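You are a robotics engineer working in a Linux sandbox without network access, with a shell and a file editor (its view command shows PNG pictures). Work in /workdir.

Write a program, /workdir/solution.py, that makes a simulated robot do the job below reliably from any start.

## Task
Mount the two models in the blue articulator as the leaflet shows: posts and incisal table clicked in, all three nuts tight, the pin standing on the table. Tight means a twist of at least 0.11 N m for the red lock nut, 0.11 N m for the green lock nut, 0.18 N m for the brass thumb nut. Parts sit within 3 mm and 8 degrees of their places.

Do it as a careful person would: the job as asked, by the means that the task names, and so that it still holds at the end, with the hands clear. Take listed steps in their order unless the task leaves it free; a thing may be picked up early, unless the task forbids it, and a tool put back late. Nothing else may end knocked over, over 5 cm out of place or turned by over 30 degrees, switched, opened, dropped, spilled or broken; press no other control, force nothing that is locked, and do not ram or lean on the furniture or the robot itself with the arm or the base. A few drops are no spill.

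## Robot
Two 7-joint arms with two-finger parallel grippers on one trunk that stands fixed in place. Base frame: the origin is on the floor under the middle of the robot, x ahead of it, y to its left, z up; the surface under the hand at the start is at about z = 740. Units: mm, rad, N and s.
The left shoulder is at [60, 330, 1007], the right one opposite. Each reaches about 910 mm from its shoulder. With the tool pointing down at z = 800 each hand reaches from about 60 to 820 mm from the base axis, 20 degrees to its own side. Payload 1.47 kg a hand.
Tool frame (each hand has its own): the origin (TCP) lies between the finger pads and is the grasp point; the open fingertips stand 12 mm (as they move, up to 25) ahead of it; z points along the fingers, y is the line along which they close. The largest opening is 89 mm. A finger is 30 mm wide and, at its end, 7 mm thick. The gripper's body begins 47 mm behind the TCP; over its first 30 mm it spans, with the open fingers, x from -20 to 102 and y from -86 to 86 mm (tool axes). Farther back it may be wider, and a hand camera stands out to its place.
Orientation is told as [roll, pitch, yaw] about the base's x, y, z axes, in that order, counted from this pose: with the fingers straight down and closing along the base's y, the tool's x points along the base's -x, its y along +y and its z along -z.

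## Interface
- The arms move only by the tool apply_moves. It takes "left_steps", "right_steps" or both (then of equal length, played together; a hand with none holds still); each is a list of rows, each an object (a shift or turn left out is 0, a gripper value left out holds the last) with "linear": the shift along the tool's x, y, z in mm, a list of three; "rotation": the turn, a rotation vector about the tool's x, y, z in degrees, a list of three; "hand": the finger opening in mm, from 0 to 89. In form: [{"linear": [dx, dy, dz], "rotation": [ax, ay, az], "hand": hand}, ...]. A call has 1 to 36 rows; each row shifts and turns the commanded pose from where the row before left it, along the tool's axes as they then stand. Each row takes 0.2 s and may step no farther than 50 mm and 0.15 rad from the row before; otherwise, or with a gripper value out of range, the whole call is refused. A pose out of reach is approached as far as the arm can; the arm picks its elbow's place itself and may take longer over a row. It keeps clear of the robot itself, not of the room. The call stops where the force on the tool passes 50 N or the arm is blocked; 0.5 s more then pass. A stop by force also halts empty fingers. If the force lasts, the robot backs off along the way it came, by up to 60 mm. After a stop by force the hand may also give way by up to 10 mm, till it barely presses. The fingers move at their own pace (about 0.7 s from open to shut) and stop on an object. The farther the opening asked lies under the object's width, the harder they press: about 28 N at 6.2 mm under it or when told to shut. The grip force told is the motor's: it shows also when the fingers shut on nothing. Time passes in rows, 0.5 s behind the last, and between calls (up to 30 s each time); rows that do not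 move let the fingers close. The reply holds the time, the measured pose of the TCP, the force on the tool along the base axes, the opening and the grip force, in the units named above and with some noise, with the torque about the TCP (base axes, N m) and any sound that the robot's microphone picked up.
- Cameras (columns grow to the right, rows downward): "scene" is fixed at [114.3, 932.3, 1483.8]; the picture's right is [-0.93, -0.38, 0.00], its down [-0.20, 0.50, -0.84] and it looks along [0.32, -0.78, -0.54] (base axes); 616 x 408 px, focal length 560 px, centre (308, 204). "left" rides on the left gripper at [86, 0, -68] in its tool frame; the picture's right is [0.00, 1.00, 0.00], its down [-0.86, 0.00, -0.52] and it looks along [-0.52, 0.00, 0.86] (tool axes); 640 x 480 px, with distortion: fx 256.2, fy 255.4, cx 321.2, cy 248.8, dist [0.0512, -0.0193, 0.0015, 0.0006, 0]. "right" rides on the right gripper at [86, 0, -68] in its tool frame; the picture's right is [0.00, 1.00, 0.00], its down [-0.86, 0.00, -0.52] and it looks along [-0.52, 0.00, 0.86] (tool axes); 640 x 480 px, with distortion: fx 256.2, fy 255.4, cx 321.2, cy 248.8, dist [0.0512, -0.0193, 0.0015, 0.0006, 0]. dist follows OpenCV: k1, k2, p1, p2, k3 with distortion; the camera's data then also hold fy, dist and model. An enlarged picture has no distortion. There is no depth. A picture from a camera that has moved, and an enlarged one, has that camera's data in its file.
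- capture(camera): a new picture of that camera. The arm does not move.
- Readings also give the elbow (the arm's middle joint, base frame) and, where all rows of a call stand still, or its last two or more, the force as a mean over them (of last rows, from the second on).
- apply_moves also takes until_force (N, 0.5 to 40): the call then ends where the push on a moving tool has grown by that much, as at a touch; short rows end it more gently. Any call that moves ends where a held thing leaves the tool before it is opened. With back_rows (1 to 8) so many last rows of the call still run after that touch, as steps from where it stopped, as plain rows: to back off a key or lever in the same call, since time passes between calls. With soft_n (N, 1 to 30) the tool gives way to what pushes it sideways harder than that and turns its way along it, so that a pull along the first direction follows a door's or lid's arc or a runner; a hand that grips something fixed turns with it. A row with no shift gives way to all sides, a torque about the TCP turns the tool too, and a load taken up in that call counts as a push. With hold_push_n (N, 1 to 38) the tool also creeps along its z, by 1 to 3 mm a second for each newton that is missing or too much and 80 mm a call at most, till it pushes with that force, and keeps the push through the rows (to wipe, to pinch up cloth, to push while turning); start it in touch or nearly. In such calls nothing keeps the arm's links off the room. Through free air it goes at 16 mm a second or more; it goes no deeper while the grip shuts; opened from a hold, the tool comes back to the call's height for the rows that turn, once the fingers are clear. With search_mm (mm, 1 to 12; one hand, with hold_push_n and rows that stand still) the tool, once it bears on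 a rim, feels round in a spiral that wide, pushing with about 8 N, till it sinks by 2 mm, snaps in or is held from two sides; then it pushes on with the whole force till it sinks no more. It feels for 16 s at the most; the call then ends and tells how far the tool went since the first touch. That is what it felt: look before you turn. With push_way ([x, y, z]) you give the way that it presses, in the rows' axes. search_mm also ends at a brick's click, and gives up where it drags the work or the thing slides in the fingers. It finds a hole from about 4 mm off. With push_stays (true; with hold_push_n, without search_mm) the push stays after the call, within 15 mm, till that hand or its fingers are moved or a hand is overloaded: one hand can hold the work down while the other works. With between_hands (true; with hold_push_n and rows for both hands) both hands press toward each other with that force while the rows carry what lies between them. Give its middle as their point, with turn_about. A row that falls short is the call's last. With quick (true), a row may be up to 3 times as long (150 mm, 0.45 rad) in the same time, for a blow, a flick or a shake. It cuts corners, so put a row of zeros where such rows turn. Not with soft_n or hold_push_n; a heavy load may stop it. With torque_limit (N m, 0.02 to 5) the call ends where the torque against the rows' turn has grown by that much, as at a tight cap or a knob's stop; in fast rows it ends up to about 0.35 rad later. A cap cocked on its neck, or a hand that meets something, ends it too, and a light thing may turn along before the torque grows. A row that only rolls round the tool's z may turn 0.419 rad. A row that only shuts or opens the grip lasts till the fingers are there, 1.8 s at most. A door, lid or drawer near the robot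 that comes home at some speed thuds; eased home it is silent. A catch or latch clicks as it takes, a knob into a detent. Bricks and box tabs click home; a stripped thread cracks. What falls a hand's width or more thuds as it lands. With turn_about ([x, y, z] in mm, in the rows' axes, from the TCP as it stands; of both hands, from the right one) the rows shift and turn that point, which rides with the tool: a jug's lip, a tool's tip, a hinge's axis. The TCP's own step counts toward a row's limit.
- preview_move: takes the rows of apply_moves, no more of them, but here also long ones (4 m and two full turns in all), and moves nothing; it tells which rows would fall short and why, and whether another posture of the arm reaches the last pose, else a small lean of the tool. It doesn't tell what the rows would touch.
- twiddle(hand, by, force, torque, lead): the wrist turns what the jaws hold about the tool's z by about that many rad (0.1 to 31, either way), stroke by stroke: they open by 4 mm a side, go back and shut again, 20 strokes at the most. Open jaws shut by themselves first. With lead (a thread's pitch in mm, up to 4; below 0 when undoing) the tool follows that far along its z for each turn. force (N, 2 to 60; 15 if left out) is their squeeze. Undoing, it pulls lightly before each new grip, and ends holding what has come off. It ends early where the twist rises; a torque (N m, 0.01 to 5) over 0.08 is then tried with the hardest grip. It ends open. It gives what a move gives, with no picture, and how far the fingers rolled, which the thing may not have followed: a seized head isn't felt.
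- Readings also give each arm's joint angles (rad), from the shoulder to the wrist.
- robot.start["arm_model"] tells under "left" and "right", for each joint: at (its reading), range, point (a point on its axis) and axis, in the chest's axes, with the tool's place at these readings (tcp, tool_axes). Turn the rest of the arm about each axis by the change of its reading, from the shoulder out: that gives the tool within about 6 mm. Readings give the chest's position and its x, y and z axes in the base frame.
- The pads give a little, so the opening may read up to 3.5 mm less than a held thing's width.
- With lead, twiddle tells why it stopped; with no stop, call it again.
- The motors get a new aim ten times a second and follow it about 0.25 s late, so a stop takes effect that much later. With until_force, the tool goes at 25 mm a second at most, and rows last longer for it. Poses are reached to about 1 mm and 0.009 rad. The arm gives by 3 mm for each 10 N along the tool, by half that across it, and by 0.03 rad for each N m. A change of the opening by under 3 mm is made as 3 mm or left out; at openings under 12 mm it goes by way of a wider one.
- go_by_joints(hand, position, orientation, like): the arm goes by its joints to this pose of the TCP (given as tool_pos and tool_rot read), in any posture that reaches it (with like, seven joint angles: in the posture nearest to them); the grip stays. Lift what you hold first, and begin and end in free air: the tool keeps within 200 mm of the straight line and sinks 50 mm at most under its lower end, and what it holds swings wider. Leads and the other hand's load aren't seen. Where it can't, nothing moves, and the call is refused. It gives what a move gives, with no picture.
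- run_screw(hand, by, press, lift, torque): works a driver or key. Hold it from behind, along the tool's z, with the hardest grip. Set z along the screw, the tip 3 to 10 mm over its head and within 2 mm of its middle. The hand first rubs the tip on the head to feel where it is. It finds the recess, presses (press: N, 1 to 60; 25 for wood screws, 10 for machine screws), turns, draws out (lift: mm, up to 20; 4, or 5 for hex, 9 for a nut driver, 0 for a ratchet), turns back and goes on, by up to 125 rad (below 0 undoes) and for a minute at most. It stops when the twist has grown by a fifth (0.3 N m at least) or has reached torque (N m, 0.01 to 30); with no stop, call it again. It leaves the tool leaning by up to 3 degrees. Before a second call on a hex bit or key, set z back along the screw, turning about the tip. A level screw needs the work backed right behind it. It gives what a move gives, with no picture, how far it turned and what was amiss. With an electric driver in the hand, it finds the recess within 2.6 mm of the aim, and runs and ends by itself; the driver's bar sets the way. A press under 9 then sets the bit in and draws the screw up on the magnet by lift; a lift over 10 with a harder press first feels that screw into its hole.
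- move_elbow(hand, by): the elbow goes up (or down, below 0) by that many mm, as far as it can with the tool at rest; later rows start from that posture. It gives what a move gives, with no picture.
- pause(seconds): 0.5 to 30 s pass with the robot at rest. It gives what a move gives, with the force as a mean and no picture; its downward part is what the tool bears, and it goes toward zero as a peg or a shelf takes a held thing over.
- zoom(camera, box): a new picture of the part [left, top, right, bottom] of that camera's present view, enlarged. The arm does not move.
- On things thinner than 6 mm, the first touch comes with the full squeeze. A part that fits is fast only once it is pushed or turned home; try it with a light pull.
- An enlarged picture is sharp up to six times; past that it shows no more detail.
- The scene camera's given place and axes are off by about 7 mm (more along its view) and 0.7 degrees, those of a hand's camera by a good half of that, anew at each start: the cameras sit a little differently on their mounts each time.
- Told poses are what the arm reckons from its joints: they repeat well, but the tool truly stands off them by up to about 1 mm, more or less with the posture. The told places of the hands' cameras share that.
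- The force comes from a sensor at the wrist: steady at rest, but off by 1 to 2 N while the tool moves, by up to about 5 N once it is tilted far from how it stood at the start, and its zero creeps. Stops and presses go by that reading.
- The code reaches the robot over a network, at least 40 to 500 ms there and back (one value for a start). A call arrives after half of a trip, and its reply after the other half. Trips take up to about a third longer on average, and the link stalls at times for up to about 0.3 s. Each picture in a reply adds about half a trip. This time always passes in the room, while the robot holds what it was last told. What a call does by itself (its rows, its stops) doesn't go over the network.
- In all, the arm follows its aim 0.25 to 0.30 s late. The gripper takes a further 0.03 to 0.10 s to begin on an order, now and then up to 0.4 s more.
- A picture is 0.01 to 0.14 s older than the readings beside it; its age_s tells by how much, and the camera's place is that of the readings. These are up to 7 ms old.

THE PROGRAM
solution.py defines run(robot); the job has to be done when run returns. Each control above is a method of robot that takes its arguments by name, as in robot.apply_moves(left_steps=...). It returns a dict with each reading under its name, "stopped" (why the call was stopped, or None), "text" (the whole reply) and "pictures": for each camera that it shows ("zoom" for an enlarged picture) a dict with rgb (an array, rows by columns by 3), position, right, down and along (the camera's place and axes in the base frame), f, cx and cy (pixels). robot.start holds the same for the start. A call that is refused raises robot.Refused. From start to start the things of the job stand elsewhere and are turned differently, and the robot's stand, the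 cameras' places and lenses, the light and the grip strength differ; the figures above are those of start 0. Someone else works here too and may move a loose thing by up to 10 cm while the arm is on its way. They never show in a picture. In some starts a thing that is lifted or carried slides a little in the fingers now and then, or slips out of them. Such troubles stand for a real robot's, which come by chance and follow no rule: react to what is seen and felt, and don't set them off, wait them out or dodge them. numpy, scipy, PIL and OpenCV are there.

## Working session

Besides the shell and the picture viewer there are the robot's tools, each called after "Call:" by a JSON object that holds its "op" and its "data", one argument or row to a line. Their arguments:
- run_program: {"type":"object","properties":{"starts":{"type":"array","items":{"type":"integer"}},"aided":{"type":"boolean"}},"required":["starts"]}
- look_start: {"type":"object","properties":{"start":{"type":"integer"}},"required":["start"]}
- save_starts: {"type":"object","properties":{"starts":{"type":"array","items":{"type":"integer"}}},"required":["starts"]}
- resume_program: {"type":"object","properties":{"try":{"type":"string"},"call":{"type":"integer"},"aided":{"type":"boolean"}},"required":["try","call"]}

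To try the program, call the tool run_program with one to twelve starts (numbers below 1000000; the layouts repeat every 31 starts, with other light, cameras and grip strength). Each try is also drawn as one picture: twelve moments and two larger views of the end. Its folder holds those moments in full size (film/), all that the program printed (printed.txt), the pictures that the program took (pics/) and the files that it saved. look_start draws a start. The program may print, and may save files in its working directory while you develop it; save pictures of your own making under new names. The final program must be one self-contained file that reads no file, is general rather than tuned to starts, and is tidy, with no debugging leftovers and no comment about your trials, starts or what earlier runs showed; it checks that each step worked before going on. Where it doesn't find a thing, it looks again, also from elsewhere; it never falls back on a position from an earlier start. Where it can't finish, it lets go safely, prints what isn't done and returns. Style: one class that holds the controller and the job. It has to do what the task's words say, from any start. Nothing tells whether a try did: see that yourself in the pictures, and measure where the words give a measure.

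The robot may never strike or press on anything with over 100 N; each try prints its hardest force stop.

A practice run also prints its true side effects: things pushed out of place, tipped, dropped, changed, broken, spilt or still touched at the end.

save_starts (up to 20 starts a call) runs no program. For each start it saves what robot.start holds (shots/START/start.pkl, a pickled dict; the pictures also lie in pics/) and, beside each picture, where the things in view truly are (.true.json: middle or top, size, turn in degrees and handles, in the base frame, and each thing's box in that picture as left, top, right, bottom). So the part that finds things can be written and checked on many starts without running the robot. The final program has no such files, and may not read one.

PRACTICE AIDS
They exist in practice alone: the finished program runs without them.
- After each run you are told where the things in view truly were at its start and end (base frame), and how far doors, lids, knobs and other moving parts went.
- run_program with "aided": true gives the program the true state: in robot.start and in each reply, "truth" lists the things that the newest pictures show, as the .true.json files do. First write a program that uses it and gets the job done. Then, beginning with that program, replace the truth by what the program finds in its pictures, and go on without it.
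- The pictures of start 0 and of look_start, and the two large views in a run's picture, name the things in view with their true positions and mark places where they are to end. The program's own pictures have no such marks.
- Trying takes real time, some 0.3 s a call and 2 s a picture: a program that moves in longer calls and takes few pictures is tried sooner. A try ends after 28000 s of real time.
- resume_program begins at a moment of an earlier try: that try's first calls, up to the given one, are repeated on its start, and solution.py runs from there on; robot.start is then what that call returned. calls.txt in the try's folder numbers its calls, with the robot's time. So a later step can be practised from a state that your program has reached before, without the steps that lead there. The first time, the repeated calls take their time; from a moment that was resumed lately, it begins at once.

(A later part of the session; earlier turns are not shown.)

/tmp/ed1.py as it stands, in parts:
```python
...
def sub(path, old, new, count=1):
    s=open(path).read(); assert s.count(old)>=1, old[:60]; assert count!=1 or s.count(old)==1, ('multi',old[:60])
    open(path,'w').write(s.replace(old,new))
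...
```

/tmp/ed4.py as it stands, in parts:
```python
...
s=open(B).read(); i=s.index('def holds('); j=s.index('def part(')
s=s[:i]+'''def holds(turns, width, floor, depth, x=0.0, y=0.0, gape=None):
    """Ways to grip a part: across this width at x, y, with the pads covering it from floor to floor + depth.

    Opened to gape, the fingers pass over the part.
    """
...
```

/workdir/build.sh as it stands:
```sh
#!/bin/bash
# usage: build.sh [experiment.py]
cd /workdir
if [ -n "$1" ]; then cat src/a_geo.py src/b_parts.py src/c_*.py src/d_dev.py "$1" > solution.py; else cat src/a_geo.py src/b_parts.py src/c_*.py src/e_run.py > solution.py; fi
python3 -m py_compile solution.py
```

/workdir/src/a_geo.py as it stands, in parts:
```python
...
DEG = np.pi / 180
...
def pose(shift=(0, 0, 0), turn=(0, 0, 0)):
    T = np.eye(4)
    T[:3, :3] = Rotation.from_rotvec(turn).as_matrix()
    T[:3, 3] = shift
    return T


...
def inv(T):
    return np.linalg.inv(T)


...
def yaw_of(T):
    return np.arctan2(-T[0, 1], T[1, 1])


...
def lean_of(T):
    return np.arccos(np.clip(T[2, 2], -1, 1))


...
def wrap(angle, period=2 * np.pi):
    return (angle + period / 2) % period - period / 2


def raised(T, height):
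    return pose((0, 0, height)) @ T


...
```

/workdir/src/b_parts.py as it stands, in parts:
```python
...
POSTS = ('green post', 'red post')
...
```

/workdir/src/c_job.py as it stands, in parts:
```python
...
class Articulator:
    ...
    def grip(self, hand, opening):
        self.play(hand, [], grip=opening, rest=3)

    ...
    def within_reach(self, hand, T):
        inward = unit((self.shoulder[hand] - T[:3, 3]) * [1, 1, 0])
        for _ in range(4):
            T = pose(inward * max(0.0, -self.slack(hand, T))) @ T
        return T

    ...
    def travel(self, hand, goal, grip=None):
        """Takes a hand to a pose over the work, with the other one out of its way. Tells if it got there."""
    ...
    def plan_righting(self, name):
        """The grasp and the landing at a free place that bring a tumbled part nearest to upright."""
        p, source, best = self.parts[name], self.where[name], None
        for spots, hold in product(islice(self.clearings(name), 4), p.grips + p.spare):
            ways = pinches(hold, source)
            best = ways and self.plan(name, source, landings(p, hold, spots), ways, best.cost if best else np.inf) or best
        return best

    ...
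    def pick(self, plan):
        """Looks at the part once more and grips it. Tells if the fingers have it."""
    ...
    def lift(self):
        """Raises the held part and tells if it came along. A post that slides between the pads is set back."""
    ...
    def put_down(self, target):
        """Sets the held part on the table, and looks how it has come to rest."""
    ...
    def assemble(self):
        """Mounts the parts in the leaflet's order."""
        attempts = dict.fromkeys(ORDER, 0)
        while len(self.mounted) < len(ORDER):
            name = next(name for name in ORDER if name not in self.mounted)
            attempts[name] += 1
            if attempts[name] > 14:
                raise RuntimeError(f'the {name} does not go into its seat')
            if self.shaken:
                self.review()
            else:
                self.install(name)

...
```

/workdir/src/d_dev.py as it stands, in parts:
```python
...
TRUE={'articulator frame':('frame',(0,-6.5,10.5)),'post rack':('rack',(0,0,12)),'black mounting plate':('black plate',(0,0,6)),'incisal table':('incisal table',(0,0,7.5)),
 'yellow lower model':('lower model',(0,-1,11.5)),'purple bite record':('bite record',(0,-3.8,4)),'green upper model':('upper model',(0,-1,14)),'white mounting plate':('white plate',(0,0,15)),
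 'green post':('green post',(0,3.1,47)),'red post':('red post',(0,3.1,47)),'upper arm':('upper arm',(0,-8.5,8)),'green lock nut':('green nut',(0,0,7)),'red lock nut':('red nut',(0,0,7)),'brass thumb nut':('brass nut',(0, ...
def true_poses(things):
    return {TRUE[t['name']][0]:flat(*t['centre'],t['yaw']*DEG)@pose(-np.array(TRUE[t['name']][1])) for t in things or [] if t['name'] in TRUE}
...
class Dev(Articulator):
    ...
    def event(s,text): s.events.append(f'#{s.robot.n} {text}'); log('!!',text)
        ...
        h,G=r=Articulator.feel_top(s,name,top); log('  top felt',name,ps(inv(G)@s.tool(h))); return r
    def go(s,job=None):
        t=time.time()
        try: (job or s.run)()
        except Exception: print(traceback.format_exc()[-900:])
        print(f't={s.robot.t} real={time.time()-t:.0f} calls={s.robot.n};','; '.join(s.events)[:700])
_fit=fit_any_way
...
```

Call:
{"op": "run_program", "data": {
  "starts": [142,143,144,145,146,147,148,149],
  "aided": true
}}

```text
start 142: the program ran to its end; ended at 1116 s after 414 calls; force stops 0; side effects: none; picture: runs/047_start142/film.png
truly, at the start (base frame, mm): articulator frame middle [483.0, -54.0, 750.0], turned 168.0 degrees; incisal pin middle [739.0, 68.0, 789.0], turned -97.0 degrees; black mounting plate middle [683.0, -192.0, 746.0], turned 42.0 degrees; white mounting plate middle [463.0, 162.0, 755.0], turned -152.0 degrees; yellow lower model middle [607.0, 187.0, 752.0], turned -38.0 degrees; purple bite record middle [385.0, -370.0, 744.0], turned 73.0 degrees; green upper model middle [673.0, -75.0, 754.0], turned -175.0 degrees; upper arm middle [611.0, -314.0, 748.0], turned 85.0 degrees; red post middle [747.0, 114.0, 793.0], turned -97.0 degrees; red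 lock nut middle [543.0, -194.0, 747.0], turned 54.0 degrees; green post middle [754.0, 166.0, 793.0], turned -97.0 degrees; green lock nut middle [731.0, -289.0, 747.0], turned 178.0 degrees; incisal table middle [476.0, -187.0, 747.0], turned -58.0 degrees; brass thumb nut middle [606.0, -109.0, 747.0], turned -79.0 degrees; premolar die middle [569.0, -434.0, 763.0], turned -90.0 degrees; three-tooth segment middle [570.0, -468.0, 765.0], turned -90.0 degrees
truly, at the end (base frame, mm): articulator frame middle [483.0, -54.0, 750.0], turned 168.0 degrees; incisal pin middle [739.0, 68.0, 789.0], turned -97.0 degrees; black mounting plate middle [683.0, -192.0, 746.0], turned 42.0 degrees; white mounting plate middle [456.0, 103.0, 755.0], turned 169.0 degrees; yellow lower model middle [607.0, 187.0, 752.0], turned -38.0 degrees; purple bite record middle [385.0, -370.0, 744.0], turned 73.0 degrees; green upper model middle [673.0, -75.0, 754.0], turned -175.0 degrees; upper arm middle [600.0, -332.0, 748.0], turned 130.0 degrees; red post middle [747.0, 114.0, 793.0], turned -97.0 degrees; red lock nut middle [543.0, -194.0, 747.0], turned 54.0 degrees; green post middle [754.0, 166.0, 793.0], turned -97.0 degrees; green lock nut middle [731.0, -289.0, 747.0], turned 178.0 degrees; incisal table middle [451.0, -201.0, 747.0], turned 149.0 degrees; brass thumb nut middle [606.0, -109.0, 747.0], turned -79.0 degrees; premolar die middle [570.0, -437.0, 763.0], turned -91.0 degrees; gold crown middle [659.0, -467.0, 766.0], turned -90.0 degrees
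t=1115.9 real=1879 calls=414; 
incisal table 89/90 180/180 | 91/90 0/0; white plate 136/137 | 0/0; upper arm 0/0 0/0 0/0 0/0 |

start 143: the program ran to its end; ended at 1196 s after 457 calls; force stops 0; side effects: none; picture: runs/047_start143/film.png
truly, at the start (base frame, mm): articulator frame middle [621.0, -56.0, 750.0], turned -105.0 degrees; incisal pin middle [749.0, 112.0, 789.0], turned -78.0 degrees; black mounting plate middle [561.0, 94.0, 746.0], turned 29.0 degrees; white mounting plate middle [437.0, 161.0, 755.0], turned -83.0 degrees; yellow lower model middle [588.0, 196.0, 752.0], turned -27.0 degrees; purple bite record middle [435.0, -206.0, 744.0], turned 113.0 degrees; green upper model middle [460.0, 25.0, 754.0], turned 173.0 degrees; upper arm middle [693.0, -287.0, 748.0], turned -94.0 degrees; red post middle [742.0, 158.0, 793.0], turned -78.0 degrees; red lock nut middle [651.0, 119.0, 747.0], turned -159.0 degrees; green post middle [732.0, 209.0, 793.0], turned -78.0 degrees; green lock nut middle [357.0, -219.0, 747.0], turned 32.0 degrees; incisal table middle [778.0, -14.0, 747.0], turned -28.0 degrees; brass thumb nut middle [715.0, -175.0, 747.0], turned -69.0 degrees; small steel ring middle [549.0, 295.0, 767.0], turned -90.0 degrees; large steel ring middle [549.0, 375.0, 767.0], turned -90.0 degrees
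truly, at the end (base frame, mm): articulator frame middle [621.0, -56.0, 750.0], turned -105.0 degrees; incisal pin middle [749.0, 112.0, 789.0], turned -78.0 degrees; black mounting plate middle [561.0, 94.0, 746.0], turned 29.0 degrees; white mounting plate middle [437.0, 161.0, 755.0], turned -83.0 degrees; yellow lower model middle [588.0, 196.0, 752.0], turned -27.0 degrees; purple bite record middle [435.0, -206.0, 744.0], turned 113.0 degrees; green upper model middle [460.0, 25.0, 754.0], turned 173.0 degrees; upper arm middle [694.0, -287.0, 748.0], turned -94.0 degrees; red post middle [742.0, 158.0, 793.0], turned -78.0 degrees; red lock nut middle [530.0, -219.0, 747.0], turned -44.0 degrees; green post middle [732.0, 209.0, 793.0], turned -78.0 degrees; green lock nut middle [357.0, -219.0, 747.0], turned 32.0 degrees; incisal table middle [393.0, -65.0, 747.0], turned 116.0 degrees; brass thumb nut middle [715.0, -175.0, 747.0], turned -69.0 degrees; three-tooth segment middle [570.0, -468.0, 765.0], turned -90.0 degrees; ring carrier middle [599.0, 510.0, 747.0], turned -90.0 degrees
t=1196.3 real=2502 calls=457; 
upper arm 0/0 0/0 0/0 0/0 |; incisal table 90/90 180/180 | 90/90 0/0; red nut 90/90 178/145 | 91/90 0/0

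start 144: the program ran to its end; ended at 1600 s after 628 calls; force stops 0; side effects: none; picture: runs/047_start144/film.png
truly, at the start (base frame, mm): articulator frame middle [572.0, -67.0, 750.0], turned -84.0 degrees; incisal pin middle [712.0, 98.0, 789.0], turned -79.0 degrees; black mounting plate middle [535.0, 230.0, 746.0], turned -87.0 degrees; white mounting plate middle [326.0, 25.0, 755.0], turned -37.0 degrees; yellow lower model middle [548.0, 115.0, 752.0], turned 82.0 degrees; purple bite record middle [396.0, -114.0, 744.0], turned -27.0 degrees; green upper model middle [474.0, -302.0, 754.0], turned -27.0 degrees; upper arm middle [659.0, -267.0, 748.0], turned 150.0 degrees; red post middle [706.0, 144.0, 793.0], turned -79.0 degrees; red lock nut middle [650.0, 39.0, 747.0], turned 81.0 degrees; green post middle [695.0, 195.0, 793.0], turned -79.0 degrees; green lock nut middle [660.0, -404.0, 747.0], turned 5.0 degrees; incisal table middle [453.0, -40.0, 747.0], turned 57.0 degrees; brass thumb nut middle [711.0, -68.0, 747.0], turned -82.0 degrees; small steel ring middle [499.0, 295.0, 767.0], turned -90.0 degrees; yellow silicone ring middle [584.0, 295.0, 767.0], turned -90.0 degrees
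truly, at the end (base frame, mm): articulator frame middle [572.0, -67.0, 750.0], turned -84.0 degrees; incisal pin middle [712.0, 98.0, 789.0], turned -79.0 degrees; black mounting plate middle [535.0, 230.0, 746.0], turned -87.0 degrees; white mounting plate middle [326.0, 25.0, 755.0], turned -37.0 degrees; yellow lower model middle [548.0, 115.0, 752.0], turned 82.0 degrees; purple bite record middle [396.0, -114.0, 744.0], turned -27.0 degrees; green upper model middle [474.0, -302.0, 754.0], turned -27.0 degrees; upper arm middle [600.0, -309.0, 748.0], turned -31.0 degrees; red post middle [706.0, 144.0, 793.0], turned -79.0 degrees; red lock nut middle [451.0, 83.0, 747.0], turned -78.0 degrees; green post middle [695.0, 195.0, 793.0], turned -79.0 degrees; green lock nut middle [660.0, -404.0, 747.0], turned 5.0 degrees; incisal table middle [387.0, 135.0, 747.0], turned 35.0 degrees; brass thumb nut middle [711.0, -68.0, 747.0], turned -82.0 degrees; left incisor segment middle [520.0, -536.0, 765.0], turned -90.0 degrees; bridge die middle [519.0, -502.0, 763.0], turned -90.0 degrees
t=1599.5 real=2799 calls=627; 
upper arm 0/0 0/0 0/0 176/176 | 168/168 0/0; incisal table 90/90 180/180 | 90/90 0/0; red nut 90/90 179/180 | 90/90 0/0

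start 145: the program ran to its end; ended at 1258 s after 486 calls; force stops 0; side effects: none; picture: runs/047_start145/film.png
truly, at the start (base frame, mm): articulator frame middle [569.0, -24.0, 750.0], turned -80.0 degrees; incisal pin middle [668.0, 118.0, 789.0], turned -111.0 degrees; black mounting plate middle [386.0, 228.0, 746.0], turned -78.0 degrees; white mounting plate middle [565.0, 233.0, 755.0], turned -176.0 degrees; yellow lower model middle [359.0, -83.0, 752.0], turned 90.0 degrees; purple bite record middle [404.0, -214.0, 744.0], turned -80.0 degrees; green upper model middle [710.0, -74.0, 754.0], turned -115.0 degrees; upper arm middle [554.0, -195.0, 748.0], turned -81.0 degrees; red post middle [688.0, 160.0, 793.0], turned -111.0 degrees; red lock nut middle [528.0, 102.0, 747.0], turned -124.0 degrees; green post middle [707.0, 209.0, 793.0], turned -111.0 degrees; green lock nut middle [367.0, 4.0, 747.0], turned -37.0 degrees; incisal table middle [506.0, 196.0, 747.0], turned 79.0 degrees; brass thumb nut middle [453.0, -315.0, 747.0], turned -144.0 degrees; small steel ring middle [499.0, 345.0, 767.0], turned -90.0 degrees; yellow silicone ring middle [584.0, 345.0, 767.0], turned -90.0 degrees
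truly, at the end (base frame, mm): articulator frame middle [569.0, -24.0, 750.0], turned -80.0 degrees; incisal pin middle [668.0, 118.0, 789.0], turned -111.0 degrees; black mounting plate middle [386.0, 228.0, 746.0], turned -78.0 degrees; white mounting plate middle [457.0, 44.0, 755.0], turned 173.0 degrees; yellow lower model middle [359.0, -83.0, 752.0], turned 90.0 degrees; purple bite record middle [403.0, -214.0, 744.0], turned -80.0 degrees; green upper model middle [710.0, -74.0, 754.0], turned -115.0 degrees; upper arm middle [494.0, -160.0, 748.0], turned -91.0 degrees; red post middle [688.0, 160.0, 793.0], turned -111.0 degrees; red lock nut middle [528.0, 102.0, 747.0], turned -124.0 degrees; green post middle [707.0, 209.0, 793.0], turned -111.0 degrees; green lock nut middle [367.0, 4.0, 747.0], turned -37.0 degrees; incisal table middle [403.0, 98.0, 747.0], turned -63.0 degrees; brass thumb nut middle [453.0, -315.0, 747.0], turned -144.0 degrees; premolar die middle [519.0, -384.0, 763.0], turned -90.0 degrees; large steel ring middle [499.0, 425.0, 767.0], turned -90.0 degrees
t=1257.2 real=1901 calls=485; 
incisal table 90/90 179/180 | 90/90 0/0; white plate 137/137 | 0/0; upper arm 0/0 176/176 | 0/0

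start 146: the program ran to its end; ended at 1163 s after 463 calls; force stops 0; side effects: none; picture: runs/047_start146/film.png
truly, at the start (base frame, mm): articulator frame middle [586.0, -41.0, 750.0], turned -91.0 degrees; incisal pin middle [744.0, 97.0, 789.0], turned -77.0 degrees; black mounting plate middle [639.0, 118.0, 746.0], turned 9.0 degrees; white mounting plate middle [493.0, 97.0, 755.0], turned -42.0 degrees; yellow lower model middle [744.0, -9.0, 752.0], turned -50.0 degrees; purple bite record middle [374.0, -177.0, 744.0], turned 93.0 degrees; green upper model middle [473.0, -190.0, 754.0], turned 138.0 degrees; upper arm middle [665.0, -282.0, 748.0], turned -89.0 degrees; red post middle [736.0, 143.0, 793.0], turned -77.0 degrees; red lock nut middle [655.0, -164.0, 747.0], turned -92.0 degrees; green post middle [724.0, 194.0, 793.0], turned -77.0 degrees; green lock nut middle [705.0, -168.0, 747.0], turned -150.0 degrees; incisal table middle [638.0, -383.0, 747.0], turned -4.0 degrees; brass thumb nut middle [764.0, -203.0, 747.0], turned -92.0 degrees; small steel ring middle [549.0, 295.0, 767.0], turned -90.0 degrees; premolar die middle [569.0, -434.0, 763.0], turned -90.0 degrees
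truly, at the end (base frame, mm): articulator frame middle [586.0, -41.0, 750.0], turned -91.0 degrees; incisal pin middle [744.0, 97.0, 789.0], turned -77.0 degrees; black mounting plate middle [639.0, 118.0, 746.0], turned 9.0 degrees; white mounting plate middle [389.0, 81.0, 755.0], turned -36.0 degrees; yellow lower model middle [744.0, -9.0, 752.0], turned -50.0 degrees; purple bite record middle [374.0, -177.0, 744.0], turned 93.0 degrees; green upper model middle [473.0, -190.0, 754.0], turned 138.0 degrees; upper arm middle [366.0, -302.0, 748.0], turned -149.0 degrees; red post middle [736.0, 143.0, 793.0], turned -77.0 degrees; red lock nut middle [655.0, -164.0, 747.0], turned -92.0 degrees; green post middle [724.0, 194.0, 793.0], turned -77.0 degrees; green lock nut middle [705.0, -168.0, 747.0], turned -150.0 degrees; incisal table middle [433.0, -102.0, 747.0], turned -122.0 degrees; brass thumb nut middle [764.0, -203.0, 747.0], turned -92.0 degrees; premolar die middle [569.0, -434.0, 763.0], turned -90.0 degrees; three-tooth segment middle [570.0, -468.0, 765.0], turned -90.0 degrees
t=1162.7 real=1758 calls=462; 
incisal table 90/90 179/180 | 91/90 0/0; white plate 138/137 | 0/0; upper arm 0/0 0/0 0/0 176/176 | 0/0

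start 147: the program ran to its end; ended at 1574 s after 550 calls; force stops 0; side effects: none; picture: runs/047_start147/film.png
truly, at the start (base frame, mm): articulator frame middle [629.0, -172.0, 750.0], turned -97.0 degrees; incisal pin middle [761.0, -18.0, 789.0], turned -89.0 degrees; black mounting plate middle [425.0, -118.0, 746.0], turned 128.0 degrees; white mounting plate middle [734.0, 172.0, 755.0], turned 13.0 degrees; yellow lower model middle [603.0, 139.0, 752.0], turned 60.0 degrees; purple bite record middle [495.0, -428.0, 744.0], turned -10.0 degrees; green upper model middle [602.0, 41.0, 754.0], turned 179.0 degrees; upper arm middle [720.0, -356.0, 748.0], turned 175.0 degrees; red post middle [763.0, 29.0, 793.0], turned -89.0 degrees; red lock nut middle [500.0, -80.0, 747.0], turned 163.0 degrees; green post middle [762.0, 81.0, 793.0], turned -89.0 degrees; green lock nut middle [756.0, -168.0, 747.0], turned -72.0 degrees; incisal table middle [458.0, -231.0, 747.0], turned -164.0 degrees; brass thumb nut middle [587.0, -299.0, 747.0], turned 61.0 degrees; small steel ring middle [549.0, 245.0, 767.0], turned -90.0 degrees; premolar die middle [569.0, -484.0, 763.0], turned -90.0 degrees
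truly, at the end (base frame, mm): articulator frame middle [629.0, -172.0, 750.0], turned -97.0 degrees; incisal pin middle [761.0, -18.0, 789.0], turned -89.0 degrees; black mounting plate middle [425.0, -118.0, 746.0], turned 128.0 degrees; white mounting plate middle [395.0, 65.0, 755.0], turned -62.0 degrees; yellow lower model middle [603.0, 139.0, 752.0], turned 60.0 degrees; purple bite record middle [495.0, -428.0, 744.0], turned -10.0 degrees; green upper model middle [602.0, 41.0, 754.0], turned 179.0 degrees; upper arm middle [367.0, -280.0, 748.0], turned -150.0 degrees; red post middle [763.0, 29.0, 793.0], turned -89.0 degrees; red lock nut middle [500.0, -80.0, 747.0], turned 163.0 degrees; green post middle [762.0, 81.0, 793.0], turned -89.0 degrees; green lock nut middle [756.0, -168.0, 747.0], turned -72.0 degrees; incisal table middle [472.0, -222.0, 747.0], turned 62.0 degrees; brass thumb nut middle [587.0, -299.0, 747.0], turned 61.0 degrees; blue sprue base middle [549.0, 595.0, 751.0], turned -90.0 degrees; ring carrier middle [599.0, 460.0, 747.0], turned -90.0 degrees
t=1573.4 real=2347 calls=550; 
incisal table 90/90 179/180 | 90/90 0/0; white plate 0/0 0/0 137/137 | 0/0; upper arm 0/0 0/0 0/0 176/176 | 0/0

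start 148: the program ran to its end; ended at 1688 s after 672 calls; force stops 0; side effects: none; picture: runs/047_start148/film.png
truly, at the start (base frame, mm): articulator frame middle [538.0, -3.0, 750.0], turned -99.0 degrees; incisal pin middle [690.0, 106.0, 789.0], turned -97.0 degrees; black mounting plate middle [701.0, -103.0, 746.0], turned -38.0 degrees; white mounting plate middle [343.0, 59.0, 755.0], turned -24.0 degrees; yellow lower model middle [352.0, -26.0, 752.0], turned 97.0 degrees; purple bite record middle [426.0, -206.0, 744.0], turned -143.0 degrees; green upper model middle [569.0, 150.0, 754.0], turned -35.0 degrees; upper arm middle [601.0, -240.0, 748.0], turned -79.0 degrees; red post middle [698.0, 152.0, 793.0], turned -97.0 degrees; red lock nut middle [411.0, 126.0, 747.0], turned -56.0 degrees; green post middle [704.0, 204.0, 793.0], turned -97.0 degrees; green lock nut middle [441.0, -332.0, 747.0], turned -60.0 degrees; incisal table middle [554.0, -134.0, 747.0], turned -154.0 degrees; brass thumb nut middle [474.0, 101.0, 747.0], turned 73.0 degrees; yellow silicone ring middle [584.0, 345.0, 767.0], turned -90.0 degrees; small steel ring middle [499.0, 345.0, 767.0], turned -90.0 degrees
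truly, at the end (base frame, mm): articulator frame middle [538.0, -3.0, 750.0], turned -99.0 degrees; incisal pin middle [690.0, 106.0, 789.0], turned -97.0 degrees; black mounting plate middle [701.0, -103.0, 746.0], turned -38.0 degrees; white mounting plate middle [381.0, 214.0, 755.0], turned -27.0 degrees; yellow lower model middle [352.0, -26.0, 752.0], turned 97.0 degrees; purple bite record middle [426.0, -206.0, 744.0], turned -143.0 degrees; green upper model middle [569.0, 150.0, 754.0], turned -35.0 degrees; upper arm middle [552.0, -179.0, 748.0], turned -93.0 degrees; red post middle [698.0, 152.0, 793.0], turned -97.0 degrees; red lock nut middle [411.0, 126.0, 747.0], turned -56.0 degrees; green post middle [704.0, 204.0, 793.0], turned -97.0 degrees; green lock nut middle [441.0, -332.0, 747.0], turned -60.0 degrees; incisal table middle [391.0, -120.0, 747.0], turned -122.0 degrees; brass thumb nut middle [474.0, 101.0, 747.0], turned 73.0 degrees; premolar die middle [519.0, -384.0, 763.0], turned -90.0 degrees; large steel ring middle [499.0, 425.0, 767.0], turned -90.0 degrees
t=1687.7 real=2489 calls=667; 
incisal table 91/90 180/180 | 90/90 179/180 179/180 90/90 179/180 90/90 0/0; white plate 137/138 | 0/0; upper arm 0/0 0/0 176/176 | 0/0

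start 149: the program ran to its end; ended at 1320 s after 536 calls; force stops 0; side effects: none; picture: runs/047_start149/film.png
truly, at the start (base frame, mm): articulator frame middle [487.0, -94.0, 750.0], turned 93.0 degrees; incisal pin middle [713.0, -31.0, 789.0], turned -71.0 degrees; black mounting plate middle [590.0, 130.0, 746.0], turned 167.0 degrees; white mounting plate middle [501.0, 57.0, 755.0], turned 173.0 degrees; yellow lower model middle [616.0, -138.0, 752.0], turned 63.0 degrees; purple bite record middle [447.0, -277.0, 744.0], turned -94.0 degrees; green upper model middle [861.0, 157.0, 754.0], turned -160.0 degrees; upper arm middle [573.0, -277.0, 748.0], turned -114.0 degrees; red post middle [700.0, 14.0, 793.0], turned -71.0 degrees; red lock nut middle [699.0, -151.0, 747.0], turned -5.0 degrees; green post middle [683.0, 63.0, 793.0], turned -71.0 degrees; green lock nut middle [472.0, -425.0, 747.0], turned 95.0 degrees; incisal table middle [615.0, 2.0, 747.0], turned -139.0 degrees; brass thumb nut middle [347.0, -185.0, 747.0], turned 48.0 degrees; small steel ring middle [499.0, 245.0, 767.0], turned -90.0 degrees; yellow silicone ring middle [584.0, 245.0, 767.0], turned -90.0 degrees
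truly, at the end (base frame, mm): articulator frame middle [487.0, -94.0, 750.0], turned 93.0 degrees; incisal pin middle [713.0, -31.0, 789.0], turned -71.0 degrees; black mounting plate middle [590.0, 130.0, 746.0], turned 167.0 degrees; white mounting plate middle [501.0, 57.0, 755.0], turned 173.0 degrees; yellow lower model middle [616.0, -138.0, 752.0], turned 63.0 degrees; purple bite record middle [447.0, -277.0, 744.0], turned -94.0 degrees; green upper model middle [861.0, 157.0, 754.0], turned -160.0 degrees; upper arm middle [382.0, 125.0, 748.0], turned -29.0 degrees; red post middle [700.0, 14.0, 793.0], turned -71.0 degrees; red lock nut middle [530.0, -320.0, 747.0], turned -14.0 degrees; green post middle [683.0, 63.0, 793.0], turned -71.0 degrees; green lock nut middle [472.0, -425.0, 747.0], turned 95.0 degrees; incisal table middle [549.0, -238.0, 747.0], turned -119.0 degrees; brass thumb nut middle [347.0, -185.0, 747.0], turned 48.0 degrees; premolar die middle [519.0, -484.0, 763.0], turned -90.0 degrees; three-tooth segment middle [520.0, -518.0, 765.0], turned -90.0 degrees
t=1320.0 real=2561 calls=536; 
upper arm 0/0 0/0 176/176 | 0/0; incisal table 90/90 179/180 | 90/90 0/0; red nut 91/90 179/180 | 90/90 0/0
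```

```bash
cd /workdir; export OMP_NUM_THREADS=1; rm -rf src_v7; cp -r src src_v7
python - <<'E'
exec(open('/tmp/ed1.py').read())
sub('/workdir/src/c_job.py','attempts[name] > 14','attempts[name] > 20')
sub('/workdir/src/d_dev.py','''        print(f't={s.robot.t} real''','''        with suppress(Exception): print(s.verdict())
        print(f't={s.robot.t} real''')
sub('/workdir/src/d_dev.py','''    def go(s,job=None):''','''    def verdict(s):
        s.robot.capture(camera='scene'); things=list(s.robot.truth.values()); W=true_poses(things); tilt={TRUE[t['name']][0]:t.get('tilt') or 0 for t in things if t['name'] in TRUE}
        E={k:inv(s.parts[k].seat)@inv(W['frame'])@W[k] for k in s.mounted}
        d={k:np.linalg.norm(T[:3,3]) for k,T in E.items()}; a={k:max(tilt[k],abs(wrap(yaw_of(T),2*np.pi/s.parts[k].fold))/DEG if s.parts[k].fold else 0) for k,T in E.items()}
        return 'VERDICT %.1f mm (%s), %.0f deg (%s)'%(max(d.values()),max(d,key=d.get),max(a.values()),max(a,key=a.get))
    def go(s,job=None):''')
E
cat > dev/drop2.py <<'E'
_drawback=drawback
class Clumsy(Dev):
    drops={}; flips=()
    def carry(s,target):
        n,h=s.held.name,s.held.hand
        if n in s.drops:
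            share=s.drops.pop(n); height=max(55,s.parts[n].entry+20)
            goal=s.within_reach(h,raised(target@inv(s.held.pose),height)); A=s.aim[h].copy()
            A[:2,3]+=share*(goal-A)[:2,3]; A[2,3]=max(A[2,3]+20,goal[2,3]); s.travel(h,s.within_reach(h,A))
            s.event(f'DROP {n} {share:.1f}'); s.grip(h,50); s.grip(h,0)
        return Dev.carry(s,target)
    def install(s,name):
        global drawback
        if name in s.flips:
            s.flips.remove(name); drawback=lambda p,T:_drawback(p,pose(turn=(np.pi,0,0))@T)
            for _ in range(4):
                plan=lean_of(s.where[name])<125*DEG and s.plan_righting(name)
                if plan and s.pick(plan) and s.lift(): s.put_down(plan.target)
            drawback=_drawback; s.events=[f'FLIP {name} {lean_of(s.where[name])/DEG:.0f}']; return
        return Dev.install(s,name)
def run(robot):
    d=Clumsy(robot); rng=np.random.default_rng(int(np.asarray(robot.start['pictures']['scene']['rgb'],np.int64).sum()))
    d.drops={'pin':rng.uniform(0,1)}
    k=rng.integers(4)
    if k<2: d.drops[POSTS[k]]=rng.uniform(0,1)
    if k==2: d.flips=['black plate']
    d.go()
E
./build.sh dev/drop2.py
```

```text
(no output)
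```

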